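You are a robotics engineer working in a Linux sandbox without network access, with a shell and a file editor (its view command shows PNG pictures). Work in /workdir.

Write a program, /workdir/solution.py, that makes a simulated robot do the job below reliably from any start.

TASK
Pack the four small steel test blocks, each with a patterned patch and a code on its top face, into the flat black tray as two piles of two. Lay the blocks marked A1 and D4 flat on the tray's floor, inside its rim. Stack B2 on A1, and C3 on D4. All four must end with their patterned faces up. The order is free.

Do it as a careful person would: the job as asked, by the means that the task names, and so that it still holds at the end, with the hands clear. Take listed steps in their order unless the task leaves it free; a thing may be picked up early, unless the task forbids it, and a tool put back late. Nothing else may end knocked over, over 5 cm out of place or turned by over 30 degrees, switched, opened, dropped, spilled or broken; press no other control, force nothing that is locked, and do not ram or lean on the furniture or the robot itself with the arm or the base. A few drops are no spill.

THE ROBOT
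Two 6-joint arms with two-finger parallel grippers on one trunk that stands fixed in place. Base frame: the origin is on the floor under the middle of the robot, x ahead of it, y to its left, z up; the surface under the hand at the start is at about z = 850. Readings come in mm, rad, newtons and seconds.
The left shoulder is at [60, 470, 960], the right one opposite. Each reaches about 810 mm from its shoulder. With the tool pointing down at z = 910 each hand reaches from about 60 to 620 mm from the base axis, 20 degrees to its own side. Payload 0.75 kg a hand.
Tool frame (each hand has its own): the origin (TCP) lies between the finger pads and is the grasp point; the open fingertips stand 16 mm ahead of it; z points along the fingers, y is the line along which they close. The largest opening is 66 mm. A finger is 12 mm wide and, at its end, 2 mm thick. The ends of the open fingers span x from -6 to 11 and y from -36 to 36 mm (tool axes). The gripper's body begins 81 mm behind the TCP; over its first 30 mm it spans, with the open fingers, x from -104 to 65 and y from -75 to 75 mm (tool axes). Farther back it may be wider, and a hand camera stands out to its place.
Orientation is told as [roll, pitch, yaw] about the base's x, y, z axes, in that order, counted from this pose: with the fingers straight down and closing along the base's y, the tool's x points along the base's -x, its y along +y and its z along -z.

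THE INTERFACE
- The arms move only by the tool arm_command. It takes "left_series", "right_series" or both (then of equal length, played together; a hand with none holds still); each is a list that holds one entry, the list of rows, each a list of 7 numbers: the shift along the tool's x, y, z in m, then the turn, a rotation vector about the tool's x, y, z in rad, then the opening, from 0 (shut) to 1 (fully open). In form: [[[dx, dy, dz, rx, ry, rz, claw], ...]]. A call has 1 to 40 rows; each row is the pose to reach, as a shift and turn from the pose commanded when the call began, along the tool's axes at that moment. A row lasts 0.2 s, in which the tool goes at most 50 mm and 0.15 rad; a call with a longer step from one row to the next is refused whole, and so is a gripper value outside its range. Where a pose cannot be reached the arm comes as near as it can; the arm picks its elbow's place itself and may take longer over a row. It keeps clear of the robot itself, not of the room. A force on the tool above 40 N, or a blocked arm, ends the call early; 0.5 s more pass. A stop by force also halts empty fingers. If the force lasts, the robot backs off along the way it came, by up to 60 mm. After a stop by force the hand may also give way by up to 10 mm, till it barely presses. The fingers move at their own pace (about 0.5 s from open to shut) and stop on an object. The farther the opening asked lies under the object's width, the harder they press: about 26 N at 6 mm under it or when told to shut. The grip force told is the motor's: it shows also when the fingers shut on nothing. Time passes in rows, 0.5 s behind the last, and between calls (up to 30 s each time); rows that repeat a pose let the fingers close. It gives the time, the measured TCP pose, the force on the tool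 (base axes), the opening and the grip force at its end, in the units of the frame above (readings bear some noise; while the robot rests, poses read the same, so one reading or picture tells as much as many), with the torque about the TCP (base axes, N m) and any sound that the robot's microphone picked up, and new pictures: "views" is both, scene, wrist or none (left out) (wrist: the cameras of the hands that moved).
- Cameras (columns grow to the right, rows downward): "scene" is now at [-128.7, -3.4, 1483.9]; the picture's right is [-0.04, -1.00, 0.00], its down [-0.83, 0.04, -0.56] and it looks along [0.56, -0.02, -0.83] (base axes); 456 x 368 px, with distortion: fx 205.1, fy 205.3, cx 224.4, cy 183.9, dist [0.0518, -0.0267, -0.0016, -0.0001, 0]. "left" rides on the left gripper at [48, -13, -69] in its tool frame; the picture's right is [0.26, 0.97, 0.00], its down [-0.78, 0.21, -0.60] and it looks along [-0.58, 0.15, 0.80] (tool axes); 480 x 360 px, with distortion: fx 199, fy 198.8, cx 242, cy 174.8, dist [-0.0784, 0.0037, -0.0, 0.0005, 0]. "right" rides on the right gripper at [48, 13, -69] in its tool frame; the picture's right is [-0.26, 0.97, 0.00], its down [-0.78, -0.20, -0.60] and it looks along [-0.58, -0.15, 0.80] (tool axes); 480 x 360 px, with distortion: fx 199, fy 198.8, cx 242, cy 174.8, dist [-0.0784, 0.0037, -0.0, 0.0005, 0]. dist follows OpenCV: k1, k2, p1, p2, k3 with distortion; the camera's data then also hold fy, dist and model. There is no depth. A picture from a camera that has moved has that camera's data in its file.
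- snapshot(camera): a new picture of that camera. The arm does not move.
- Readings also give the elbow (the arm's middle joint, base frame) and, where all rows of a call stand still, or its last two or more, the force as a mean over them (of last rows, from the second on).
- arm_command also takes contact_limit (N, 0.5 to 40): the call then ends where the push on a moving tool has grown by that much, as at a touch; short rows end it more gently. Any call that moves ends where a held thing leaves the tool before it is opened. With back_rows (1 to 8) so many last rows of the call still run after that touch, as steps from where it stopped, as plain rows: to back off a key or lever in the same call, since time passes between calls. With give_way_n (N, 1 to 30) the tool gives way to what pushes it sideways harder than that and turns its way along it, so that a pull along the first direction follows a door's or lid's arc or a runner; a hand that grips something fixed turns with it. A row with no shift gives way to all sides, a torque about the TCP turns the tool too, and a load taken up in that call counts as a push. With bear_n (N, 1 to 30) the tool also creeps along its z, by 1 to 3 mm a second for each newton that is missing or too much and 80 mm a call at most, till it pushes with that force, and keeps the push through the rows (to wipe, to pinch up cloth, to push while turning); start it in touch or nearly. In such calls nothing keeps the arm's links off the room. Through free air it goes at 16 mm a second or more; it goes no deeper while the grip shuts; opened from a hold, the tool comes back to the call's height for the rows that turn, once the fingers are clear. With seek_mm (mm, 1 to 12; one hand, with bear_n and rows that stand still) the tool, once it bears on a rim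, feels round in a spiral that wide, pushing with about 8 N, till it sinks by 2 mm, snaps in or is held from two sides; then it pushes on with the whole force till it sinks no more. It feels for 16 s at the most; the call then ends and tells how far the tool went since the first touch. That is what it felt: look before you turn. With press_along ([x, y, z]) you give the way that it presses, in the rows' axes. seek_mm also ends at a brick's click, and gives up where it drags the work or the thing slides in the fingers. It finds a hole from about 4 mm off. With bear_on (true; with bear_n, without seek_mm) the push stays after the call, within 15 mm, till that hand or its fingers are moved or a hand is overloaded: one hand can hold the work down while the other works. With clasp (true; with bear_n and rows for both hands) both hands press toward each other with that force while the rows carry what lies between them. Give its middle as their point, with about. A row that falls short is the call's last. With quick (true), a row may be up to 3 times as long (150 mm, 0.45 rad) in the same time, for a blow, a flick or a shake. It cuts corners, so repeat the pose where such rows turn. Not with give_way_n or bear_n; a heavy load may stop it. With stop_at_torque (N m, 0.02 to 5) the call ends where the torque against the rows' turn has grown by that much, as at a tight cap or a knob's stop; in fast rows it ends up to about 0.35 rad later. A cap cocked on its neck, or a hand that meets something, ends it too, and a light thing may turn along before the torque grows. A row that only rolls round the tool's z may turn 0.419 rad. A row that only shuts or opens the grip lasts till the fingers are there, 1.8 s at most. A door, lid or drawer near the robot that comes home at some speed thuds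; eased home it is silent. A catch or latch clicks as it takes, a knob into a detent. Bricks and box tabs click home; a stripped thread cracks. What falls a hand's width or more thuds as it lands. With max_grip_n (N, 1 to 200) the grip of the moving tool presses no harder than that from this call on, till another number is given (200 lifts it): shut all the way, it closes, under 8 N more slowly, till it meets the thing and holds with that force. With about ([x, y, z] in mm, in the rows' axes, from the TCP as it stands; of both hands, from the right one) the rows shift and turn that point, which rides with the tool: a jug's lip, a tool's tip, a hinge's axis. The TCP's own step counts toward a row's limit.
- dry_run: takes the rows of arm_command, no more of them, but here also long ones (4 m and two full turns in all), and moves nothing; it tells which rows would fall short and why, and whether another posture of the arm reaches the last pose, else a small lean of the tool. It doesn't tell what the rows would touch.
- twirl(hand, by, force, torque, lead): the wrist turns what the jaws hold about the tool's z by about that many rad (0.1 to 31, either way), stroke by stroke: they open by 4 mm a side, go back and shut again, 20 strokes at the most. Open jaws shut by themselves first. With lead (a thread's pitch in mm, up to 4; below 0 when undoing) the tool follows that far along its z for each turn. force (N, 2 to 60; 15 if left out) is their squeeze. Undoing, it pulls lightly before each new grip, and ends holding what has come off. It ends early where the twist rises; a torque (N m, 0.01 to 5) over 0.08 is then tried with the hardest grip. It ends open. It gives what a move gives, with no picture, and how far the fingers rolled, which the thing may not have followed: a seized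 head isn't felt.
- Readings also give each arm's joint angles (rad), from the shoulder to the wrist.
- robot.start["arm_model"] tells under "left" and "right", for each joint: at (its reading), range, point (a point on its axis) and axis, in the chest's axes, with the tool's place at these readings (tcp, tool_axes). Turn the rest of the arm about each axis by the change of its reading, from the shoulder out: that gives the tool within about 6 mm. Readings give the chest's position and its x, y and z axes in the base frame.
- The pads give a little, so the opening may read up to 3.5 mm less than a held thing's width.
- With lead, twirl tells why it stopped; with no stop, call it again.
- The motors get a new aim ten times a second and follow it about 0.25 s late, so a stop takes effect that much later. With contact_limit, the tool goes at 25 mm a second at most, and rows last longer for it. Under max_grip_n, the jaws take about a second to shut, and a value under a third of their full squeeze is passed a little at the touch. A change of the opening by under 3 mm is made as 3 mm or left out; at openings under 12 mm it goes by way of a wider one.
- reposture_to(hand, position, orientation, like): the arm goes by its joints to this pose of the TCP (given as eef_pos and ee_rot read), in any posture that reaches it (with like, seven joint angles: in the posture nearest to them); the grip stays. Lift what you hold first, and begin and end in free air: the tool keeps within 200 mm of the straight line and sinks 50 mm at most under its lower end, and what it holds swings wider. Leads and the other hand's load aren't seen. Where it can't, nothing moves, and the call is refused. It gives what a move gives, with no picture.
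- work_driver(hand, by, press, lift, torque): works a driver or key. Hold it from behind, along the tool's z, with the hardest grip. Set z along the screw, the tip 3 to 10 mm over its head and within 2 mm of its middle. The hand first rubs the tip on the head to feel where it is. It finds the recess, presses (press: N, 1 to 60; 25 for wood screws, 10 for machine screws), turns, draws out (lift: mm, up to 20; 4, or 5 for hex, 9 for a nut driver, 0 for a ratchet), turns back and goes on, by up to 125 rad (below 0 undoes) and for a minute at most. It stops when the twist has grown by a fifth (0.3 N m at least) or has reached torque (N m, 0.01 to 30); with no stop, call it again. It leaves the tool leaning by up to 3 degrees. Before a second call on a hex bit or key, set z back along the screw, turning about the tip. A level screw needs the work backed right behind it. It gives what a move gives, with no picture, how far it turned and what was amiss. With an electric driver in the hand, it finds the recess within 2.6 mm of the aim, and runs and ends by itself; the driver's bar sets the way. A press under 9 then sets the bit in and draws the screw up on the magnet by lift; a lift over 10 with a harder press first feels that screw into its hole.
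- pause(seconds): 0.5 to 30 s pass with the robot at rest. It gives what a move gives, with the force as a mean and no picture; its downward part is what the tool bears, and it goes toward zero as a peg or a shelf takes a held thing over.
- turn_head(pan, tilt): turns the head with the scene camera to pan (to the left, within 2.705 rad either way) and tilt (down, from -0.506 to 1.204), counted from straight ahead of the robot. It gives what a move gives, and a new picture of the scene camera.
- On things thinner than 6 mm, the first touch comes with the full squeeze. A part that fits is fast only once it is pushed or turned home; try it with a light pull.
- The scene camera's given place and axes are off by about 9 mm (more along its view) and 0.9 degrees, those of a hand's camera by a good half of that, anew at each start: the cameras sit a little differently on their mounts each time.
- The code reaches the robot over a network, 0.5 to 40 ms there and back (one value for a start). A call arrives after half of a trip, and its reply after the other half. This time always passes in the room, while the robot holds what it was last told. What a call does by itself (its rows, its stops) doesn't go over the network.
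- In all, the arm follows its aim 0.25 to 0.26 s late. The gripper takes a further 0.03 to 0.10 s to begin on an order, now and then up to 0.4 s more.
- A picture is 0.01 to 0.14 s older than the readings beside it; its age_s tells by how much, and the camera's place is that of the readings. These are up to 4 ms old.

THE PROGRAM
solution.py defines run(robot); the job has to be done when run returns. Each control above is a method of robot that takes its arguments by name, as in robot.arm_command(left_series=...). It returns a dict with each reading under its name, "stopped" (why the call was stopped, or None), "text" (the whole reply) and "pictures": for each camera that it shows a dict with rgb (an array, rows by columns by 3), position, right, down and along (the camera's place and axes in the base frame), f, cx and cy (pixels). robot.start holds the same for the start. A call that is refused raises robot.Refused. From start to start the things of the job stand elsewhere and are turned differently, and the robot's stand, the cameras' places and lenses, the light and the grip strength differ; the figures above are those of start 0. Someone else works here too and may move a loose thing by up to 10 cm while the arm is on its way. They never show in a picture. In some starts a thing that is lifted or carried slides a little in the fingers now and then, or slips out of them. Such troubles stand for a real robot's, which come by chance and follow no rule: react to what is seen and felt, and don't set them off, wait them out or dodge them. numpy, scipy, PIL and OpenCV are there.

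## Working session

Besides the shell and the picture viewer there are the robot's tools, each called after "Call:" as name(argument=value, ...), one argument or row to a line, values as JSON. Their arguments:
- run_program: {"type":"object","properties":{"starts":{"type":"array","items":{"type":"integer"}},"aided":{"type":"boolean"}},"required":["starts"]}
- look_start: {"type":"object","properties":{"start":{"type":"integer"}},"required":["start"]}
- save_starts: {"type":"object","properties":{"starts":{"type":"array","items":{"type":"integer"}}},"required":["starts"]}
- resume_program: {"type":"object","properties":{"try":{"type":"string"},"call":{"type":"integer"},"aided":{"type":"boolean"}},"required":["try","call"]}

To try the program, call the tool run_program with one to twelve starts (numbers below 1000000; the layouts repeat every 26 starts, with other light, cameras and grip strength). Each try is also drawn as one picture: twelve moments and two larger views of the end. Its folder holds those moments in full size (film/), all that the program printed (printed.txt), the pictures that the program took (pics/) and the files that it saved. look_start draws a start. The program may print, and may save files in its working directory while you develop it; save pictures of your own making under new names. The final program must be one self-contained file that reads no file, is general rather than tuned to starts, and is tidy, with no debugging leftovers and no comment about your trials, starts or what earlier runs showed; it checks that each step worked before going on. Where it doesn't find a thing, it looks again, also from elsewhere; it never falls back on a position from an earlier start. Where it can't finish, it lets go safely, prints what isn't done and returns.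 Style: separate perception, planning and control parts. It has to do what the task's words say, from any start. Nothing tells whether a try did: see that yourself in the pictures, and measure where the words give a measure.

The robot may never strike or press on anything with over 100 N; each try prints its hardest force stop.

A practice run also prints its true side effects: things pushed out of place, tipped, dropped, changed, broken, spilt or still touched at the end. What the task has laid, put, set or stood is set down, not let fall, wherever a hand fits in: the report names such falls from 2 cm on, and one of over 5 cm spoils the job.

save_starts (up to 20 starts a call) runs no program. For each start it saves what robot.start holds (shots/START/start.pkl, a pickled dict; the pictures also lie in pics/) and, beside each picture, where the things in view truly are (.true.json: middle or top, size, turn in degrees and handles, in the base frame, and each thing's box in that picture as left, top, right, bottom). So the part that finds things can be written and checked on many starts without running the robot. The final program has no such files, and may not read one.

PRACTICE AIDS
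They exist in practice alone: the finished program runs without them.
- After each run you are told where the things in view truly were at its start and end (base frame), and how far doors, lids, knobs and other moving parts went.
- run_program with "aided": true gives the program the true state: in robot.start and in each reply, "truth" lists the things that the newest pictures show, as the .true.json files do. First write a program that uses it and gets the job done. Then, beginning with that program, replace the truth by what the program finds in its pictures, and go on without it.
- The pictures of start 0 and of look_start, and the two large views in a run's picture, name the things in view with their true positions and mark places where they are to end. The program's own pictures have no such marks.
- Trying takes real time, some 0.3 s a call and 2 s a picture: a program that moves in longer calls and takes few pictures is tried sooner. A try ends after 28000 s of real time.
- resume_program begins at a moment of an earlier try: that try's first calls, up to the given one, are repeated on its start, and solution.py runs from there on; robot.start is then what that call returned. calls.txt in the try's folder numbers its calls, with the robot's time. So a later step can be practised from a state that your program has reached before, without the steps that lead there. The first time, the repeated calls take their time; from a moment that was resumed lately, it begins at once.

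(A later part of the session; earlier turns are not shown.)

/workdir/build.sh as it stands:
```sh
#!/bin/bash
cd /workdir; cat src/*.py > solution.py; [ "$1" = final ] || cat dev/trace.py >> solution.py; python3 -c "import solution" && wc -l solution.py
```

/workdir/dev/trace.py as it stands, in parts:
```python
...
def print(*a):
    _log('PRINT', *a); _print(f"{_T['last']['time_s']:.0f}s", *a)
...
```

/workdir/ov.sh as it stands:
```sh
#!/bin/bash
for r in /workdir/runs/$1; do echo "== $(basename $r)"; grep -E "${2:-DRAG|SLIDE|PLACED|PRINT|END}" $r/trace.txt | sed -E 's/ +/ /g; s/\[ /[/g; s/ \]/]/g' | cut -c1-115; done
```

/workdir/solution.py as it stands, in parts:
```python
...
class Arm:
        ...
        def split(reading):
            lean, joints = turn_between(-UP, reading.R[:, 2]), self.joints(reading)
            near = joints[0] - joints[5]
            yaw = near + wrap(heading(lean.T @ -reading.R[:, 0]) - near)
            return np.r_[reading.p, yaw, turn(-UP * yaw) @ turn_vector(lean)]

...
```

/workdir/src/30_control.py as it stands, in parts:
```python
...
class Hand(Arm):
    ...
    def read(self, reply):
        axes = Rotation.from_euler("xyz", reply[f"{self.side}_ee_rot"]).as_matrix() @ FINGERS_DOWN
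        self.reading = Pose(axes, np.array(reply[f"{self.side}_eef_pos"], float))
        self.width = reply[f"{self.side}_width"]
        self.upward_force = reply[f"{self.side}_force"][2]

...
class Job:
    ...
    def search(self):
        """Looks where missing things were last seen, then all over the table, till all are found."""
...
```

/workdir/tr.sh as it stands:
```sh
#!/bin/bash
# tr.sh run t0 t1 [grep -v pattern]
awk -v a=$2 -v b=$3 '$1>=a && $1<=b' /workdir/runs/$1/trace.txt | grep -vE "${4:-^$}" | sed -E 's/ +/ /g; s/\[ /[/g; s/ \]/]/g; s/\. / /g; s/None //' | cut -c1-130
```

Call:
run_program(
  starts=[100,101,102,103,104,105,106,107,108,109,110,111],
)

```text
start 100: the program ran to its end; ended at 407 s after 208 calls; force stops 0; side effects: none; picture: runs/032_start100/film.png
truly, at the start (base frame, mm): clad test coupon middle [451.0, 37.0, 857.0], turned -61.0 degrees; nozzle tray top [362.0, -124.0, 853.0], turned 169.0 degrees; clad test coupon middle [456.0, -294.0, 858.0], turned -81.0 degrees; clad test coupon middle [658.0, -91.0, 858.0], turned 153.0 degrees; clad test coupon middle [627.0, -290.0, 857.0], turned -69.0 degrees; nozzle tray middle [362.0, -124.0, 857.0], turned 171.0 degrees; black strap clamp middle [656.0, 110.0, 871.0], turned -86.0 degrees
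truly, at the end (base frame, mm): clad test coupon middle [402.0, -129.0, 861.0], turned -100.0 degrees; nozzle tray top [363.0, -124.0, 853.0], turned 168.0 degrees; clad test coupon middle [324.0, -116.0, 862.0], turned -100.0 degrees; clad test coupon middle [401.0, -131.0, 876.0], turned 79.0 degrees; clad test coupon middle [326.0, -112.0, 878.0], turned 80.0 degrees; safety goggles middle [560.0, 520.0, 887.0], turned -80.0 degrees; nozzle tray middle [363.0, -124.0, 857.0], turned 170.0 degrees; wire brush middle [670.0, 450.0, 870.0], turned -87.0 degrees
D4 is not where it was seen
C3 was not borne at the expected height
a block slipped from the right hand
B2 was not borne at the expected height
Done: B2 lies on A1 and C3 on D4, in the tray.

start 101: the program ran to its end; ended at 268 s after 150 calls; force stops 0; side effects: none; picture: runs/032_start101/film.png
truly, at the start (base frame, mm): clad test coupon middle [403.0, 68.0, 857.0], turned -4.0 degrees; nozzle tray top [498.0, -197.0, 853.0], turned -84.0 degrees; clad test coupon middle [358.0, -265.0, 858.0], turned 142.0 degrees; clad test coupon middle [560.0, 73.0, 858.0], turned 161.0 degrees; clad test coupon middle [658.0, -305.0, 857.0], turned 151.0 degrees; nozzle tray middle [498.0, -197.0, 857.0], turned -82.0 degrees; black strap clamp middle [706.0, 110.0, 871.0], turned -86.0 degrees
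truly, at the end (base frame, mm): clad test coupon middle [496.0, -157.0, 861.0], turned -173.0 degrees; nozzle tray top [498.0, -197.0, 853.0], turned -84.0 degrees; clad test coupon middle [504.0, -236.0, 862.0], turned -172.0 degrees; clad test coupon middle [501.0, -159.0, 876.0], turned 8.0 degrees; clad test coupon middle [500.0, -233.0, 878.0], turned -171.0 degrees; safety goggles middle [610.0, 520.0, 887.0], turned -80.0 degrees; nozzle tray middle [498.0, -197.0, 857.0], turned -82.0 degrees
Done: B2 lies on A1 and C3 on D4, in the tray.

start 102: the program ran to its end; ended at 208 s after 110 calls; force stops 0; side effects: none; picture: runs/032_start102/film.png
truly, at the start (base frame, mm): clad test coupon middle [306.0, 57.0, 857.0], turned -119.0 degrees; nozzle tray top [414.0, -116.0, 853.0], turned -107.0 degrees; clad test coupon middle [402.0, -332.0, 858.0], turned -145.0 degrees; clad test coupon middle [662.0, -94.0, 858.0], turned 17.0 degrees; clad test coupon middle [538.0, -239.0, 857.0], turned 13.0 degrees; nozzle tray middle [414.0, -116.0, 857.0], turned -105.0 degrees; black strap clamp middle [656.0, 110.0, 871.0], turned -86.0 degrees
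truly, at the end (base frame, mm): clad test coupon middle [429.0, -76.0, 861.0], turned 165.0 degrees; nozzle tray top [415.0, -115.0, 853.0], turned -107.0 degrees; clad test coupon middle [407.0, -153.0, 862.0], turned 166.0 degrees; clad test coupon middle [425.0, -73.0, 876.0], turned -15.0 degrees; clad test coupon middle [404.0, -152.0, 878.0], turned -14.0 degrees; safety goggles middle [560.0, 520.0, 887.0], turned -80.0 degrees; wire brush middle [670.0, 450.0, 870.0], turned -87.0 degrees; nozzle tray middle [415.0, -115.0, 857.0], turned -105.0 degrees
Done: B2 lies on A1 and C3 on D4, in the tray.

start 103: the program ran to its end; ended at 409 s after 196 calls; force stops 0; side effects: none; picture: runs/032_start103/film.png
truly, at the start (base frame, mm): clad test coupon middle [303.0, 102.0, 857.0], turned -47.0 degrees; nozzle tray top [339.0, -118.0, 853.0], turned 10.0 degrees; clad test coupon middle [306.0, -297.0, 858.0], turned -26.0 degrees; clad test coupon middle [537.0, 99.0, 858.0], turned -148.0 degrees; clad test coupon middle [566.0, -111.0, 857.0], turned 74.0 degrees; nozzle tray middle [339.0, -118.0, 857.0], turned 12.0 degrees; black strap clamp middle [656.0, 110.0, 871.0], turned -86.0 degrees; dusting brush middle [728.0, 18.0, 858.0], turned 0.0 degrees; 22 mm spanner middle [735.0, 198.0, 856.0], turned 0.0 degrees
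truly, at the end (base frame, mm): clad test coupon middle [379.0, -111.0, 861.0], turned -78.0 degrees; nozzle tray top [339.0, -118.0, 853.0], turned 10.0 degrees; clad test coupon middle [300.0, -126.0, 862.0], turned 103.0 degrees; clad test coupon middle [381.0, -111.0, 876.0], turned 102.0 degrees; clad test coupon middle [298.0, -124.0, 878.0], turned 103.0 degrees; safety goggles middle [560.0, 520.0, 887.0], turned -80.0 degrees; nozzle tray middle [339.0, -118.0, 857.0], turned 12.0 degrees; wire brush middle [670.0, 450.0, 870.0], turned -87.0 degrees
truly, parts that move: gauge lifting lever turns from 0 (shut) to 60 (open) degrees: 60 at the start, 60 to 60 on the way, 60 at the end; degreaser bottle trigger turns from 0 (shut) to 20 (open) degrees: -0 at the start, -0 to -0 on the way, -0 at the end
C3 is not where it was seen
a block slipped from the left hand
a block slipped from the left hand
a block slipped from the left hand
Done: B2 lies on A1 and C3 on D4, in the tray.

start 104: the program ran to its end; ended at 223 s after 116 calls; force stops 0; side effects: none; picture: runs/032_start104/film.png
truly, at the start (base frame, mm): clad test coupon middle [318.0, 114.0, 857.0], turned -131.0 degrees; nozzle tray top [316.0, -120.0, 853.0], turned -85.0 degrees; clad test coupon middle [457.0, -339.0, 858.0], turned -8.0 degrees; clad test coupon middle [613.0, -93.0, 858.0], turned -16.0 degrees; clad test coupon middle [514.0, -117.0, 857.0], turned -13.0 degrees; nozzle tray middle [316.0, -120.0, 857.0], turned -83.0 degrees; black strap clamp middle [656.0, 110.0, 871.0], turned -86.0 degrees; dusting brush middle [728.0, 18.0, 858.0], turned 0.0 degrees; 22 mm spanner middle [735.0, 198.0, 856.0], turned 0.0 degrees
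truly, at the end (base frame, mm): clad test coupon middle [315.0, -82.0, 861.0], turned -174.0 degrees; nozzle tray top [316.0, -120.0, 853.0], turned -85.0 degrees; clad test coupon middle [322.0, -163.0, 862.0], turned 6.0 degrees; clad test coupon middle [313.0, -83.0, 876.0], turned 6.0 degrees; clad test coupon middle [326.0, -160.0, 878.0], turned 6.0 degrees; safety goggles middle [560.0, 520.0, 887.0], turned -80.0 degrees; nozzle tray middle [316.0, -120.0, 857.0], turned -83.0 degrees; wire brush middle [670.0, 450.0, 870.0], turned -87.0 degrees
B2 lies otherwise than planned for
Done: B2 lies on A1 and C3 on D4, in the tray.

start 105: the program ran to its end; ended at 298 s after 153 calls; force stops 0; side effects: none; picture: runs/032_start105/film.png
truly, at the start (base frame, mm): clad test coupon middle [396.0, 10.0, 857.0], turned 120.0 degrees; nozzle tray top [372.0, -262.0, 853.0], turned -8.0 degrees; clad test coupon middle [303.0, -429.0, 858.0], turned 51.0 degrees; clad test coupon middle [677.0, -164.0, 858.0], turned 151.0 degrees; clad test coupon middle [612.0, -441.0, 857.0], turned -106.0 degrees; safety goggles middle [560.0, 420.0, 887.0], turned -80.0 degrees; nozzle tray middle [372.0, -262.0, 857.0], turned -6.0 degrees; wire brush middle [670.0, 350.0, 870.0], turned -87.0 degrees; gauge lifting lever middle [758.0, 368.0, 1031.0], turned to 60.0 degrees (shut 0.0, open 60.0); gauge plunger middle [776.0, 410.0, 960.0], slid to 35.1 (shut 0.0, open 40.0); thickness gauge middle [800.0, 410.0, 960.0], turned -90.0 degrees
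truly, at the end (base frame, mm): clad test coupon middle [337.0, -255.0, 861.0], turned 84.0 degrees; nozzle tray top [373.0, -262.0, 853.0], turned -8.0 degrees; clad test coupon middle [414.0, -267.0, 862.0], turned 84.0 degrees; clad test coupon middle [335.0, -259.0, 876.0], turned -95.0 degrees; clad test coupon middle [413.0, -270.0, 878.0], turned -96.0 degrees; safety goggles middle [560.0, 420.0, 887.0], turned -80.0 degrees; nozzle tray middle [373.0, -262.0, 857.0], turned -6.0 degrees; wire brush middle [670.0, 350.0, 870.0], turned -87.0 degrees
truly, parts that move: gauge lifting lever turns from 0 (shut) to 60 (open) degrees: 60 at the start, 60 to 60 on the way, 60 at the end; gauge plunger slides from 0 (shut) to 40 (open) mm: 35.1 at the start, 35.1 to 35.1 on the way, 35.1 at the end
B2 is not where it was seen
a block slipped from the right hand
Done: B2 lies on A1 and C3 on D4, in the tray.

start 106: the program ran to its end; ended at 285 s after 148 calls; force stops 0; side effects: none; picture: runs/032_start106/film.png
truly, at the start (base frame, mm): clad test coupon middle [389.0, 79.0, 857.0], turned -96.0 degrees; nozzle tray top [419.0, -108.0, 853.0], turned 18.0 degrees; clad test coupon middle [479.0, -289.0, 858.0], turned 115.0 degrees; clad test coupon middle [585.0, -84.0, 858.0], turned -16.0 degrees; clad test coupon middle [687.0, -152.0, 857.0], turned 9.0 degrees; nozzle tray middle [419.0, -108.0, 857.0], turned 20.0 degrees; black strap clamp middle [656.0, 110.0, 871.0], turned -86.0 degrees; dusting brush middle [728.0, 18.0, 858.0], turned 0.0 degrees; 22 mm spanner middle [735.0, 198.0, 856.0], turned 0.0 degrees
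truly, at the end (base frame, mm): clad test coupon middle [457.0, -93.0, 861.0], turned -71.0 degrees; nozzle tray top [419.0, -108.0, 853.0], turned 18.0 degrees; clad test coupon middle [379.0, -120.0, 862.0], turned -70.0 degrees; clad test coupon middle [459.0, -92.0, 876.0], turned 109.0 degrees; clad test coupon middle [379.0, -118.0, 878.0], turned 110.0 degrees; safety goggles middle [560.0, 520.0, 887.0], turned -80.0 degrees; wire brush middle [670.0, 450.0, 870.0], turned -87.0 degrees; nozzle tray middle [419.0, -108.0, 857.0], turned 20.0 degrees
A1 lies otherwise than planned for
a block slipped from the right hand
Done: B2 lies on A1 and C3 on D4, in the tray.

start 107: the program ran to its end; ended at 190 s after 104 calls; force stops 0; side effects: none; picture: runs/032_start107/film.png
truly, at the start (base frame, mm): clad test coupon middle [298.0, -11.0, 857.0], turned -115.0 degrees; nozzle tray top [329.0, -165.0, 853.0], turned 1.0 degrees; clad test coupon middle [474.0, -197.0, 858.0], turned -49.0 degrees; clad test coupon middle [487.0, -39.0, 858.0], turned 75.0 degrees; clad test coupon middle [565.0, -312.0, 857.0], turned 25.0 degrees; nozzle tray middle [329.0, -165.0, 857.0], turned 3.0 degrees; black strap clamp middle [656.0, 60.0, 871.0], turned -86.0 degrees; dusting brush middle [728.0, -32.0, 858.0], turned 0.0 degrees; 22 mm spanner middle [735.0, 148.0, 856.0], turned 0.0 degrees
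truly, at the end (base frame, mm): clad test coupon middle [293.0, -166.0, 861.0], turned -87.0 degrees; nozzle tray top [330.0, -164.0, 853.0], turned 1.0 degrees; clad test coupon middle [373.0, -159.0, 862.0], turned 93.0 degrees; clad test coupon middle [290.0, -165.0, 876.0], turned 93.0 degrees; clad test coupon middle [372.0, -158.0, 878.0], turned 94.0 degrees; safety goggles middle [560.0, 470.0, 887.0], turned -80.0 degrees; nozzle tray middle [330.0, -164.0, 857.0], turned 3.0 degrees; wire brush middle [670.0, 400.0, 870.0], turned -87.0 degrees
D4 lies otherwise than planned for
Done: B2 lies on A1 and C3 on D4, in the tray.

start 108: the program ran to its end; ended at 395 s after 203 calls; force stops 0; side effects: none; picture: runs/032_start108/film.png
truly, at the start (base frame, mm): clad test coupon middle [411.0, 206.0, 857.0], turned -128.0 degrees; nozzle tray top [388.0, -74.0, 853.0], turned -76.0 degrees; clad test coupon middle [328.0, -312.0, 858.0], turned -99.0 degrees; clad test coupon middle [528.0, 13.0, 858.0], turned 106.0 degrees; clad test coupon middle [637.0, -170.0, 857.0], turned 127.0 degrees; nozzle tray middle [388.0, -74.0, 857.0], turned -74.0 degrees; black strap clamp middle [656.0, 110.0, 871.0], turned -86.0 degrees; dusting brush middle [728.0, 18.0, 858.0], turned 0.0 degrees; 22 mm spanner middle [735.0, 198.0, 856.0], turned 0.0 degrees
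truly, at the end (base frame, mm): clad test coupon middle [381.0, -33.0, 861.0], turned 15.0 degrees; nozzle tray top [389.0, -73.0, 853.0], turned -76.0 degrees; clad test coupon middle [401.0, -113.0, 862.0], turned -164.0 degrees; clad test coupon middle [382.0, -33.0, 876.0], turned 15.0 degrees; clad test coupon middle [399.0, -113.0, 878.0], turned 16.0 degrees; safety goggles middle [560.0, 520.0, 887.0], turned -80.0 degrees; wire brush middle [670.0, 450.0, 870.0], turned -87.0 degrees
truly, parts that move: gauge lifting lever turns from 0 (shut) to 60 (open) degrees: 60 at the start, 60 to 60 on the way, 60 at the end
a block slipped from the right hand
B2 is not where it was seen
B2 was not borne at the expected height
Done: B2 lies on A1 and C3 on D4, in the tray.

start 109: the program ran to its end; ended at 241 s after 122 calls; force stops 0; side effects: none; picture: runs/032_start109/film.png
truly, at the start (base frame, mm): clad test coupon middle [356.0, 130.0, 857.0], turned -174.0 degrees; nozzle tray top [336.0, -104.0, 853.0], turned 149.0 degrees; clad test coupon middle [350.0, -382.0, 858.0], turned 111.0 degrees; clad test coupon middle [526.0, 40.0, 858.0], turned 12.0 degrees; clad test coupon middle [588.0, -134.0, 857.0], turned 25.0 degrees; nozzle tray middle [336.0, -104.0, 857.0], turned 151.0 degrees; black strap clamp middle [656.0, 60.0, 871.0], turned -86.0 degrees; dusting brush middle [728.0, -32.0, 858.0], turned 0.0 degrees; 22 mm spanner middle [735.0, 148.0, 856.0], turned 0.0 degrees; safety goggles middle [560.0, 470.0, 887.0], turned -80.0 degrees
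truly, at the end (base frame, mm): clad test coupon middle [304.0, -85.0, 861.0], turned 61.0 degrees; nozzle tray top [336.0, -104.0, 853.0], turned 149.0 degrees; clad test coupon middle [373.0, -123.0, 862.0], turned -118.0 degrees; clad test coupon middle [307.0, -83.0, 876.0], turned -118.0 degrees; clad test coupon middle [375.0, -124.0, 878.0], turned 61.0 degrees; safety goggles middle [560.0, 470.0, 887.0], turned -80.0 degrees; nozzle tray middle [336.0, -104.0, 857.0], turned 151.0 degrees; wire brush middle [670.0, 400.0, 870.0], turned -87.0 degrees
truly, parts that move: gauge lifting lever turns from 0 (shut) to 60 (open) degrees: 60 at the start, 60 to 60 on the way, 60 at the end; degreaser bottle trigger turns from 0 (shut) to 20 (open) degrees: -0 at the start, -0 to -0 on the way, -0 at the end
Done: B2 lies on A1 and C3 on D4, in the tray.

start 110: the program ran to its end; ended at 217 s after 115 calls; force stops 0; side effects: none; picture: runs/032_start110/film.png
truly, at the start (base frame, mm): clad test coupon middle [283.0, 81.0, 857.0], turned -133.0 degrees; nozzle tray top [339.0, -132.0, 853.0], turned 75.0 degrees; clad test coupon middle [464.0, -173.0, 858.0], turned -74.0 degrees; clad test coupon middle [593.0, -91.0, 858.0], turned 23.0 degrees; clad test coupon middle [562.0, -330.0, 857.0], turned -177.0 degrees; nozzle tray middle [339.0, -132.0, 857.0], turned 77.0 degrees; black strap clamp middle [656.0, 110.0, 871.0], turned -86.0 degrees; dusting brush middle [728.0, 18.0, 858.0], turned 0.0 degrees
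truly, at the end (base frame, mm): clad test coupon middle [351.0, -92.0, 861.0], turned 166.0 degrees; nozzle tray top [339.0, -132.0, 853.0], turned 75.0 degrees; clad test coupon middle [331.0, -170.0, 862.0], turned 166.0 degrees; clad test coupon middle [353.0, -92.0, 876.0], turned -15.0 degrees; clad test coupon middle [332.0, -168.0, 878.0], turned 166.0 degrees; safety goggles middle [560.0, 520.0, 887.0], turned -80.0 degrees; nozzle tray middle [339.0, -132.0, 857.0], turned 77.0 degrees; wire brush middle [670.0, 450.0, 870.0], turned -87.0 degrees
A1 is not where it was seen
Done: B2 lies on A1 and C3 on D4, in the tray.

start 111: the program ran to its end; ended at 280 s after 143 calls; force stops 0; side effects: none; picture: runs/032_start111/film.png
truly, at the start (base frame, mm): clad test coupon middle [429.0, 199.0, 857.0], turned -97.0 degrees; nozzle tray top [361.0, -70.0, 853.0], turned -174.0 degrees; clad test coupon middle [416.0, -398.0, 858.0], turned -139.0 degrees; clad test coupon middle [473.0, 86.0, 858.0], turned 68.0 degrees; clad test coupon middle [566.0, -341.0, 857.0], turned -128.0 degrees; nozzle tray middle [361.0, -70.0, 857.0], turned -172.0 degrees; black strap clamp middle [656.0, 110.0, 871.0], turned -86.0 degrees
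truly, at the end (base frame, mm): clad test coupon middle [398.0, -65.0, 861.0], turned -82.0 degrees; nozzle tray top [361.0, -70.0, 853.0], turned -174.0 degrees; clad test coupon middle [323.0, -74.0, 862.0], turned -82.0 degrees; clad test coupon middle [402.0, -65.0, 876.0], turned 99.0 degrees; clad test coupon middle [324.0, -76.0, 878.0], turned -82.0 degrees; safety goggles middle [560.0, 520.0, 887.0], turned -80.0 degrees; wire brush middle [670.0, 450.0, 870.0], turned -87.0 degrees
truly, parts that move: gauge lifting lever turns from 0 (shut) to 60 (open) degrees: 60 at the start, 60 to 60 on the way, 60 at the end; degreaser bottle trigger turns from 0 (shut) to 20 (open) degrees: -0 at the start, -0 to -0 on the way, -0 at the end
B2 is not where it was seen
Done: B2 lies on A1 and C3 on D4, in the tray.
```

```bash
cd /workdir && cp solution.py solution_final_v6.py && ls runs/032_start100 runs/032_start100/pics | tail -12 && cat > dev/endview.py <<'E'
import sys,glob,cv2,numpy as np
tiles=[]
for d in sorted(glob.glob('/workdir/runs/%s*'%sys.argv[1])):
    p=sorted(x for x in glob.glob(d+'/pics/*.png') if 'scene' not in x)[-1]
    im=cv2.imread(p)[20:280,70:410]
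    im=cv2.resize(im,None,fx=1.15,fy=1.15,interpolation=cv2.INTER_CUBIC)
    cv2.putText(im,d.split('_')[-1],(5,18),0,0.6,(0,255,255),2)
    tiles.append(im)
while len(tiles)%4: tiles.append(tiles[0]*0)
cv2.imwrite('/workdir/dev/view/end.png',np.vstack([np.hstack(tiles[i:i+4]) for i in range(0,len(tiles),4)]))
E
mkdir -p dev/view; python3 dev/endview.py 032
```

```text
204_right.json
204_right.png
210_right.json
210_right.png
213_right.json
213_right.png
226_right.json
226_right.png
238_right.json
238_right.png
242_right.json
242_right.png
```

View /workdir/dev/view/end.png

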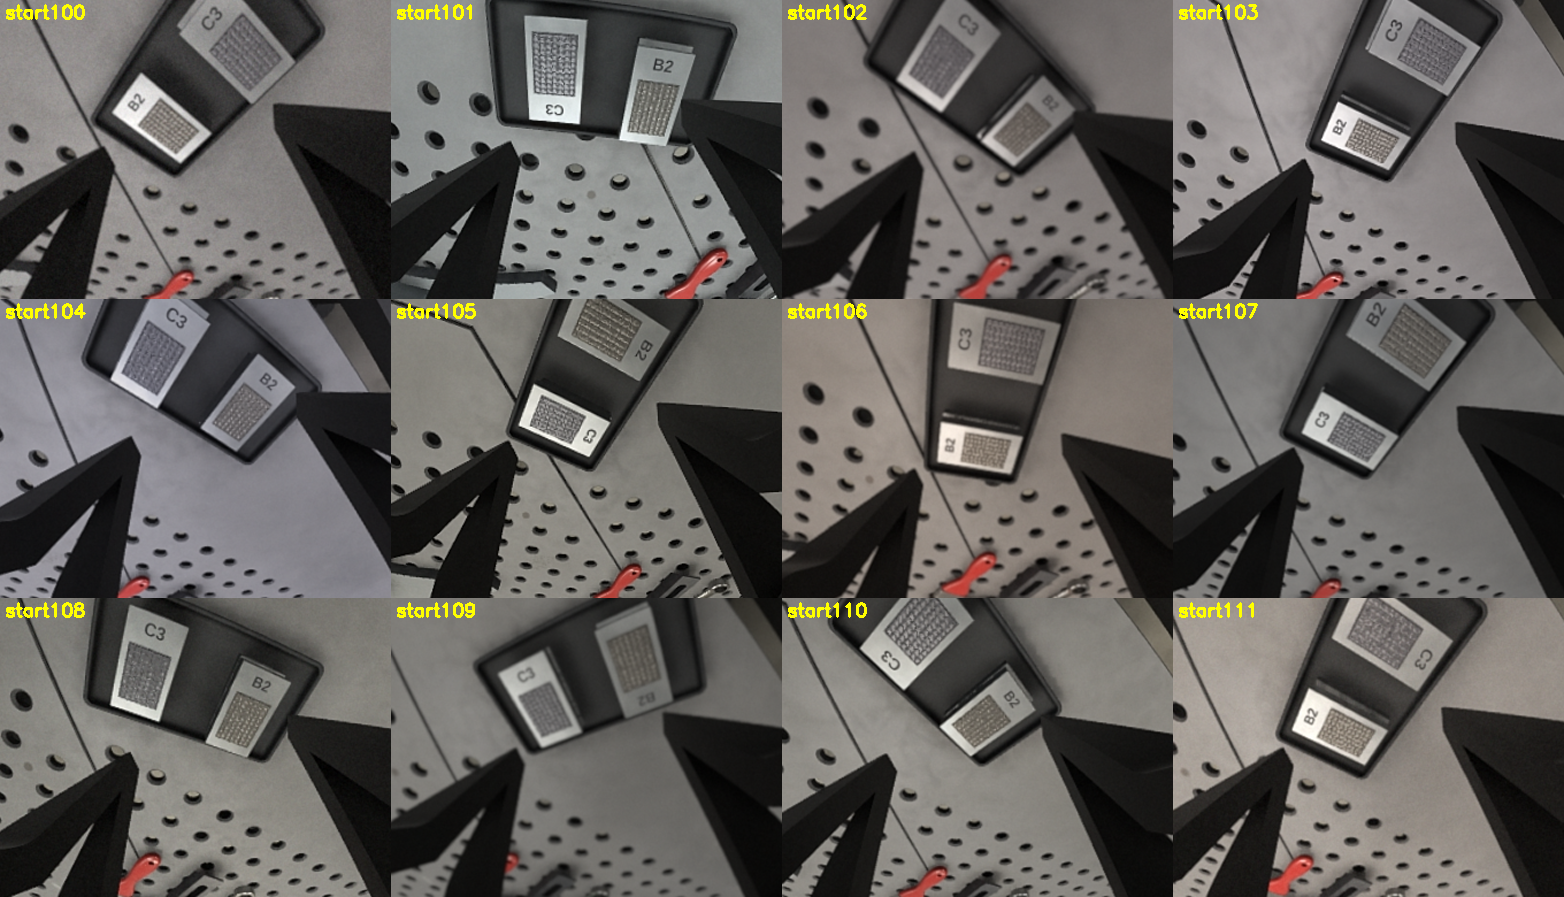

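```bash
cd /workdir && for r in 026 027 028 029 030 031 032; do echo $r $(ls -d runs/${r}_* | wc -l) $(cat runs/${r}_*/printed.txt | grep -c "not borne"); done; cat dev/t51.py | head -40; ./build.sh
```

```text
026 1 0
027 1 0
028 9 0
029 12 4
030 12 0
031 12 1
032 12 3
"""believed minus true height of the held block at the first look after a take"""
from lib import *
import os,lib
rows=[]
for d in sorted(os.listdir('/workdir/runs')):
    if int(d[:3])<14 or 20<=int(d[:3])<=26 or not os.path.exists(f'/workdir/runs/{d}/trace.pkl'): continue
    C=codes(d);L=looks(d)
    for i,l in enumerate(L):
        c=C.get(l['n'])
        if 'held' not in l or 'held' in L[i-1] or c not in l['truth'] or 'tray' not in l['truth']: continue
        tool=Pose(*l['pose']);rd=Pose(*l['reading']);B=tool@Pose(*l['held']);T=true_pose(c,l['truth'][c])
        if apart(B.p,T.p)>30: continue
        a=Arm(l['side']);p=L[i-1];rp=Pose(*p['reading'])
        tr=np.array(l['truth']['tray']['centre'])
        prev=[q['level'][1] for q in L[:i-1] if q['side']==l['side'] and 'level' in q and apart(q['pose'][1],tr)<130]
        prevh=[q['level'][1] for q in L[:i-1] if q['side']==l['side'] and 'level' in q and 'held' in q]
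        rows.append(dict(run=d,n=l['n'],e=B.p[2]-T.p[2],he=tool.p[2]-rd.p[2],lean=np.degrees(tool.tilt),s1=a.span(rd),s0=a.span(rp),r1=apart(rd.p,a.shoulder),r0=apart(rp.p,a.shoulder),j1=a.joints(rd),j0=a.joints(rp),prev=prev[-1] if prev else np.nan,prevh=prevh[-1] if prevh else np.nan,te=p.get('level',[np.eye(3)])[0],R1=rd.R,R0=rp.R,p1=rd.p,p0=rp.p,side=l['side'],code=c))
    lib._C.clear()
pickle.dump(rows,open('/tmp/heights.pkl','wb'))
e=np.array([r['e'] for r in rows]);print(len(e),'mean',e.mean(),'sd',e.std(),np.percentile(e,[0,1,5,25,50,75,95,99,100]))
for r in sorted(rows,key=lambda r:-r['e'])[:14]+sorted(rows,key=lambda r:r['e'])[:6]: print(r['run'],r['n'],r['code'],r['side'][0],*(f"{k} {r[k]:.0f}" for k in('e','he','prev','prevh','lean','s0','s1','r0','r1')),'tilt',np.degrees(turn_vector(r['te']))[:2],'spin',np.array([r['j0'][5],r['j1'][5]]))
1824 solution.py
```

Call:
run_program(
  starts=[100,108],
  aided=true,
)

```text
start 100: the program ran to its end; ended at 328 s after 160 calls; force stops 0; side effects: none; picture: runs/033_start100/film.png
truly, at the start (base frame, mm): clad test coupon middle [451.0, 37.0, 857.0], turned -61.0 degrees; nozzle tray top [362.0, -124.0, 853.0], turned 169.0 degrees; clad test coupon middle [456.0, -294.0, 858.0], turned -81.0 degrees; clad test coupon middle [658.0, -91.0, 858.0], turned 153.0 degrees; clad test coupon middle [627.0, -290.0, 857.0], turned -69.0 degrees; nozzle tray middle [362.0, -124.0, 857.0], turned 171.0 degrees; black strap clamp middle [656.0, 110.0, 871.0], turned -86.0 degrees
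truly, at the end (base frame, mm): clad test coupon middle [403.0, -130.0, 861.0], turned -100.0 degrees; nozzle tray top [362.0, -124.0, 853.0], turned 169.0 degrees; clad test coupon middle [323.0, -116.0, 862.0], turned -100.0 degrees; clad test coupon middle [401.0, -133.0, 876.0], turned -100.0 degrees; clad test coupon middle [327.0, -113.0, 878.0], turned -100.0 degrees; safety goggles middle [560.0, 520.0, 887.0], turned -80.0 degrees; nozzle tray middle [362.0, -124.0, 857.0], turned 171.0 degrees; wire brush middle [670.0, 450.0, 870.0], turned -87.0 degrees
320s Done: B2 lies on A1 and C3 on D4, in the tray.

start 108: the program ran to its end; ended at 497 s after 244 calls; force stops 0; side effects: none; picture: runs/033_start108/film.png
truly, at the start (base frame, mm): clad test coupon middle [411.0, 206.0, 857.0], turned -128.0 degrees; nozzle tray top [388.0, -74.0, 853.0], turned -76.0 degrees; clad test coupon middle [328.0, -312.0, 858.0], turned -99.0 degrees; clad test coupon middle [528.0, 13.0, 858.0], turned 106.0 degrees; clad test coupon middle [637.0, -170.0, 857.0], turned 127.0 degrees; nozzle tray middle [388.0, -74.0, 857.0], turned -74.0 degrees; black strap clamp middle [656.0, 110.0, 871.0], turned -86.0 degrees; dusting brush middle [728.0, 18.0, 858.0], turned 0.0 degrees; 22 mm spanner middle [735.0, 198.0, 856.0], turned 0.0 degrees
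truly, at the end (base frame, mm): clad test coupon middle [376.0, -33.0, 861.0], turned 16.0 degrees; nozzle tray top [389.0, -73.0, 853.0], turned -76.0 degrees; clad test coupon middle [402.0, -113.0, 862.0], turned -165.0 degrees; clad test coupon middle [377.0, -34.0, 876.0], turned 16.0 degrees; clad test coupon middle [401.0, -112.0, 878.0], turned 15.0 degrees; safety goggles middle [560.0, 520.0, 887.0], turned -80.0 degrees; wire brush middle [670.0, 450.0, 870.0], turned -87.0 degrees
truly, parts that move: gauge lifting lever turns from 0 (shut) to 60 (open) degrees: 60 at the start, 60 to 60 on the way, 60 at the end
282s a block slipped from the right hand
312s a block slipped from the right hand
363s the fingers have no room beside C3
489s Done: B2 lies on A1 and C3 on D4, in the tray.
```

```bash
cd /workdir && ls runs/032_start100; sed -n 1,4p runs/032_start100/calls.txt | cut -c1-400; ./ov.sh '033_start108' | cut -c1-170; cat dev/trace.py | head -95
```

```text
calls.txt
film
film.png
pics
printed.txt
solution.py
1 5.9 s arm_command
2 8.2 s arm_command
3 8.9 s arm_command
4 13.3 s arm_command
== 033_start108
 29.5 SLIDE C3 right hook lean 38 [-132.6 -70.1 -0.] [637.7 -164.8 863.5] y-52.6 t0.0
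 99.7 PLACED D4 True off [1.6 -1.7 -0.7] y-0.5 t1.2 ([401.0, -114.0, 862.0], -164.0, 0)
 149.5 PLACED A1 False off [31.7 -112.8 -3.] y13.1 t0.0 ([313.0, 67.0, 857.0], 30.0, 0)
 193.1 PLACED A1 True off [-0.1 -0.8 -1.4] y0.4 t1.9 ([376.0, -33.0, 861.0], 16.0, 0)
 244.4 PLACED B2 False off [28.3 -118.8 -15.6] y12.8 t0.0 ([318.0, 70.0, 858.0], 30.0, 0)
 281.5 PRINT a block slipped from the right hand
 312.1 PRINT a block slipped from the right hand
 316.6 SLIDE C3 right hook lean 10 [-47.9 -36.1 -0.] [472.9 -159.4 863.5] y-162.0 t0.0
 363.0 PRINT the fingers have no room beside C3
 363.0 SLIDE C3 right hook lean 10 [59.5 8.1 -0.] [428.6 -185. 863.5] y-173.8 t0.0
 444.9 PLACED C3 True off [0.4 -0.3 -0.7] y-0.3 t1.0 ([401.0, -112.0, 878.0], 15.0, 0)
 482.4 PLACED B2 True off [0.5 1. 1.] y0.0 t0.9 ([377.0, -34.0, 876.0], 16.0, 0)
 488.9 PRINT Done: B2 lies on A1 and C3 on D4, in the tray.
 496.8 END cpu 195 looks 51


# ---- development tracing (not part of the final program)
import pickle, time, traceback, functools
np.set_printoptions(precision=1, suppress=True, linewidth=200)
_T = dict(lines=[], moves=[], looks=[], last=None, truth={}, pic=0)
def _log(*a):
    _T['lines'].append(f"{_T['last']['time_s'] if _T['last'] else 0:6.1f} " + ' '.join(str(x) for x in a))
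_print = print
def print(*a):
    _log('PRINT', *a); _print(f"{_T['last']['time_s']:.0f}s", *a)
def _truth(r):
    t = r.get('truth') or []
    if isinstance(t, dict): t = t['things']
    for x in t:
        if 'centre' in x and x['name'].startswith('clad'): _T['truth'][{14:'A1',15:'C3',16:'B2',17:'D4'}[int(x['size'][2])]] = x
        elif 'centre' in x and 'tray' in x['name']: _T['truth']['tray'] = x
def _tr(k):
    x = _T['truth'].get(k); return x and (x['centre'], x['yaw'], x['tilt'])
def _ps(p): return None if p is None else f"{p.p} y{np.degrees(p.yaw):.1f} t{np.degrees(p.tilt):.1f}"
_read = Hand.read
def _r(self, reply):
    _T['last'] = reply; _truth(reply); _read(self, reply)
Hand.read = _r
_move = Hand.move
def _m(self, *tools, step=30.0, onward=False):
    before = self.reading; trim = self.trim.copy(); tool = tools[-1]
    try: _move(self, *tools, step=step, onward=onward)
    finally:
        e = tool.step_to(self.pose); F = np.array(_T['last'][self.side + '_force'])
        _T['moves'].append((self.side, self.loaded, onward, trim, *[(x.R, x.p) for x in (before, self.as_read(tool), self.aim, self.reading)]))
        _log('   move', self.side[0], 'L' * self.loaded + 'o' * onward, tool.p, 'err', e[:3], np.degrees(e[3:]), f'span {self.span(self.reading):.0f} F {np.linalg.norm(F):.0f} Fz {F[2]:.0f}')
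Hand.move = _m
_send = Hand.send
def _s(self, aims, **k):
    b = self.reading; r = _send(self, aims, **k)
    if k and np.linalg.norm(b.p - self.reading.p) > 2: _log('      crept', self.reading.p - b.p)
    return r
Hand.send = _s
_view = Hand.view
def _v(self, picture):
    v = _view(self, picture); _T['pic'] += 1
    _T['looks'].append(dict(n=_T['pic'], side=self.side, picture=picture, reading=(self.reading.R, self.reading.p), pose=(self.pose.R, self.pose.p), mount=(self.mount.R, self.mount.p), width=self.width, truth=dict(_T['truth']), t=_T['last']['time_s']))
    _log('  look', _T['pic'], self.side[0], self.pose.p, '' if self.seen_mounts else 'UNCALIBRATED')
    return v
Hand.view = _v
_lev = Hand.level_on
def _l(self, seen, height):
    h = self.height_error; f = _lev(self, seen, height)
    _log('    level by', np.degrees(turn_vector(f.R))[:2], f'{self.height_error - h:.1f}', 'now', np.degrees(turn_vector(self.tilt_error)), f'{self.height_error:.1f}')
    _T['looks'][-1]['level'] = (self.tilt_error.copy(), self.height_error, height)
    return f
Hand.level_on = _l
def _wrap(owner, name, before=None, after=None):
    g = globals(); f = g[name] if owner is None else getattr(owner, name)
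    def w(*a, **k):
        if before: before(*a, **k)
        r = f(*a, **k)
        if after: after(r, *a, **k)
        return r
    g.__setitem__(name, w) if owner is None else setattr(owner, name, w)
def _fs(f): return f and f"{f.code} {_ps(f.pose)} view {f.in_view.mean():.2f} agr {f.agreement:.2f}"
def _keep(key, p): _T['looks'][-1][key] = (p.R, p.p)
_wrap(Job, 'sight_blocks', before=lambda s, v, spot, t: _T['looks'][-1].update(spot=spot, tilted=t, known={k: (p.R, p.p) for k, p in s.scene.blocks.items()}), after=lambda r, *a: [_log('    block', _fs(f), 'r' * (f.clarity > .75), _tr(f.code) or '') for f in r])
_wrap(None, 'refit_block', before=lambda v, c, k: 'held' in _T['looks'][-1] and _keep('base', k), after=lambda r, v, c, k: (not r or 'held' in _T['looks'][-1]) and _log('    refit', c, _fs(r), _tr(c)))
_wrap(None, 'fit_held_block', before=lambda v, c, t, h: _keep('held', h), after=lambda r, v, c, t, h: _log('    held', *((h.step_to(r)[:3], np.degrees(h.step_to(r)[3:])) if r else [None])))
_wrap(Job, 'sight_tray', before=lambda s, *a: s.scene.tray and _keep('tray', s.scene.tray), after=lambda r, *a: r and _log('    tray', _fs(r), _tr('tray') or ''))
_wrap(Job, 'take', before=lambda s, c, g: _log('TAKE', c, g.arm.side, f'lean {np.degrees(g.held.tilt):.0f}', _ps(s.scene.blocks[c])), after=lambda r, s, c, g: _log('  taken', g.arm.pose.p, g.arm.width, _T['last'][g.arm.side + '_grasp_force'], _tr(c)))
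_wrap(Job, 'line_up', before=lambda s, c, g, p: _log('LINEUP', c, _ps(p)))
_wrap(Job, 'set_down', before=lambda s, c, g, p, d: _log('SET', c, 'final' if d < 10 else 'relay', _ps(p), 'tool', g.tool(p).p))
_wrap(Hand, 'let_go', before=lambda h, o: _log('  letgo at', h.pose.p))
_wrap(Job, 'hook', before=lambda s, p: _log('SLIDE', p.code, p.arm.side, 'press' if p.on_top else 'hook', f'lean {np.degrees(p.tool(s.scene.blocks[p.code], 0).tilt):.0f}', -p.length * p.ahead, _ps(s.scene.blocks[p.code])))
_wrap(Job, 'drag', before=lambda s, m, o: _log('DRAG', m.code, 'skew', round(np.degrees(wrap(m.grip.tool(o).yaw - o.yaw, np.pi))), _ps(o), 'to', _ps(m.place)))
def _placed(r, s, hand, c):
    sc = s.scene; p = sc.blocks.get(c); ref = sc.blocks.get(STACKED_ON.get(c)) or sc.tray
    g = p and min((x for x, _ in sc.goals(c)), key=lambda g: np.linalg.norm(g.step_to(p) * [1, 1, 1, 200, 200, 200]), default=None)
    _log('PLACED', c, c in sc.packed, 'off', g and _ps(g.inv() @ p), _tr(c))
_wrap(Job, 'check_place', after=_placed)
_run = run
def run(robot):
    t0 = time.process_time()
    if not {'left', 'right'} <= set(robot.start.get('pictures') or ()):
        still = [[[0, 0, 0.001, 0, 0, 0, 1]]]
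        robot.start = robot.arm_command(left_series=still, right_series=still, views='wrist')
    try: _run(robot)
    except Exception: _log(traceback.format_exc()); _print(traceback.format_exc()[-600:])
    _log('END cpu', round(time.process_time() - t0), 'looks', _T['pic'])
    open('trace.txt', 'w').write('\n'.join(_T['lines']) + '\n')
    pickle.dump({k: _T[k] for k in ('moves', 'looks')}, open('trace.pkl', 'wb'))
```

```bash
cd /workdir && cat > dev/t60.py <<'E'
import re,glob,numpy as np,sys
res={'base':[], 'up':[]}
for d in sorted(glob.glob('/workdir/runs/0[23]*/trace.txt')):
    n=int(d.split('/')[-2][:3])
    if n<28: continue
    L=open(d).read().splitlines()
    for i,l in enumerate(L):
        m=re.search(r'SET (\w\w) final .* tool \[(.*)\]',l)
        if not m: continue
        z=float(m[2].split()[2]); last=None
        for k in L[i+1:i+30]:
            mm=re.search(r'move . Lo? \[(.*?)\] err \[(.*?)\].*Fz (\S+)',k)
            if mm: last=float(mm[1].split()[2])+float(mm[2].split()[2]); F=mm[3]
            if 'letgo' in k: res['base' if m[1] in('A1','D4') else 'up'].append((n,last-z)); break
            if 'PRINT' in k:
                print(d.split('/')[-2],k.strip(),last and round(last-z,1),F); break
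for k,v in res.items():
    v=np.array(v)
    for name,s in(('<31',v[:,0]<31),('>=31',v[:,0]>=31)):
        e=v[s,1];print(k,name,len(e),'mean %.1f sd %.1f'%(e.mean(),e.std()),np.round(np.percentile(e,[0,5,25,50,75,95,100]),1))
E
python3 dev/t60.py; ./tr.sh 033_start108 270 400 "level|crept|move|look|tray" | cut -c1-170 | head -70
```

```text
028_start29 114.0 PRINT a block slipped from the right hand None 15
029_start28 200.2 PRINT B2 was not borne at the expected height 9.7 18
029_start28 261.3 PRINT B2 was not borne at the expected height 11.2 18
029_start38 210.7 PRINT C3 was not borne at the expected height 5.6 16
029_start45 209.7 PRINT C3 was not borne at the expected height 5.8 19
031_start60 145.2 PRINT A1 was not borne at the expected height 9.0 13
base <31 65 mean 1.1 sd 1.6 [-1.9 -1.4  0.2  0.9  2.1  4.   4.6]
base >=31 27 mean 0.7 sd 1.5 [-3.5 -0.9 -0.2  0.5  1.7  3.4  3.6]
up <31 66 mean 0.3 sd 1.0 [-2.7 -1.1 -0.4  0.2  0.9  2.1  3.5]
up >=31 30 mean 0.0 sd 0.9 [-2.2 -1.5 -0.6  0.2  0.5  1.4  1.8]
 276.2 taken [512.4 -219.8 875.2] 39.6 33.5 ([515.0, -227.0, 858.0], 117.0, 0)
 276.2 LINEUP C3 [402.9 -113.8 882.8] y-163.9 t0.0
 281.5 PRINT a block slipped from the right hand
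 286.2 block C3 [524.7 -200.1 860.5] y-121.9 t1.3 view 1.00 agr 0.98 r ([521.0, -204.0, 857.0], 57.0, 0)
 286.2 block D4 [401.6 -108.5 867.2] y16.3 t1.2 view 0.94 agr 1.00 ([401.0, -113.0, 862.0], -164.0, 0)
 286.2 block A1 [375.6 -27.4 864.2] y-163.5 t2.3 view 0.85 agr 1.00 ([376.0, -33.0, 861.0], 16.0, 0)
 286.2 TAKE C3 right lean 10 [523.8 -199.1 863.5] y-121.9 t0.0
 295.8 block D4 [400.3 -110.5 867.3] y16.2 t0.8 view 1.00 agr 1.00 r ([401.0, -113.0, 862.0], -164.0, 0)
 295.8 block C3 [522.1 -201.2 861.5] y-122.5 t1.5 view 1.00 agr 1.00 r ([521.0, -204.0, 857.0], 57.0, 0)
 300.9 block C3 [520.4 -201 864.2] y-122.3 t0.3 view 1.00 agr 1.00 r ([521.0, -204.0, 857.0], 57.0, 0)
 306.9 taken [521.4 -199.5 870.1] 39.6 32.9 ([521.0, -204.0, 858.0], 57.0, 0)
 306.9 LINEUP C3 [402.4 -107.7 882.8] y-163.8 t0.0
 312.1 PRINT a block slipped from the right hand
 316.6 block C3 [473.4 -160.9 860.7] y-162.0 t0.7 view 1.00 agr 1.00 r ([473.0, -163.0, 857.0], 18.0, 0)
 316.6 block D4 [399.5 -111.7 870.] y15.9 t1.3 view 0.98 agr 1.00 r ([401.0, -113.0, 862.0], -164.0, 0)
 316.6 block A1 [371.3 -23.6 854.9] y-163.2 t4.2 view 0.88 agr 0.86 r ([376.0, -33.0, 861.0], 16.0, 0)
 316.6 SLIDE C3 right hook lean 10 [-47.9 -36.1 -0.] [472.9 -159.4 863.5] y-162.0 t0.0
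 330.3 block C3 [472.1 -158.5 865.6] y-161.7 t0.2 view 1.00 agr 1.00 r ([473.0, -163.0, 857.0], 18.0, 0)
 330.3 block D4 [398.3 -110.1 875.1] y16.0 t0.4 view 0.62 agr 1.00 r ([401.0, -113.0, 862.0], -164.0, 0)
 337.3 block C3 [472.9 -158.5 864.4] y-161.5 t0.5 view 1.00 agr 1.00 r ([473.0, -163.0, 857.0], 18.0, 0)
 351.1 block C3 [427 -184.3 862.3] y-174.8 t2.5 view 1.00 agr 1.00 r ([428.0, -187.0, 857.0], 5.0, 0)
 351.1 block A1 [371.2 -20.6 855.7] y-162.6 t4.7 view 0.77 agr 1.00 r ([376.0, -33.0, 861.0], 16.0, 0)
 351.1 TAKE C3 right lean 0 [426.9 -177.8 863.5] y-174.8 t0.0
 357.9 block C3 [427.9 -180.6 862.4] y-174.2 t3.1 view 1.00 agr 1.00 r ([428.0, -187.0, 857.0], 5.0, 0)
 357.9 block D4 [399.3 -106.5 873.7] y16.1 t1.9 view 0.81 agr 1.00 r ([401.0, -113.0, 862.0], -164.0, 0)
 363.0 block C3 [428.3 -184.9 864.5] y-173.8 t0.5 view 1.00 agr 1.00 r ([428.0, -187.0, 857.0], 5.0, 0)
 363.0 PRINT the fingers have no room beside C3
 363.0 SLIDE C3 right hook lean 10 [59.5 8.1 -0.] [428.6 -185 863.5] y-173.8 t0.0
 378.0 block C3 [426.4 -186.8 863.6] y-174.7 t0.9 view 1.00 agr 1.00 r ([428.0, -187.0, 857.0], 5.0, 0)
 378.0 block D4 [398.6 -112.5 869.3] y16.4 t1.6 view 0.81 agr 1.00 r ([401.0, -113.0, 862.0], -164.0, 0)
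 384.4 block C3 [427.5 -185.4 863.8] y-174.1 t1.4 view 1.00 agr 0.98 r ([428.0, -187.0, 857.0], 5.0, 0)
```

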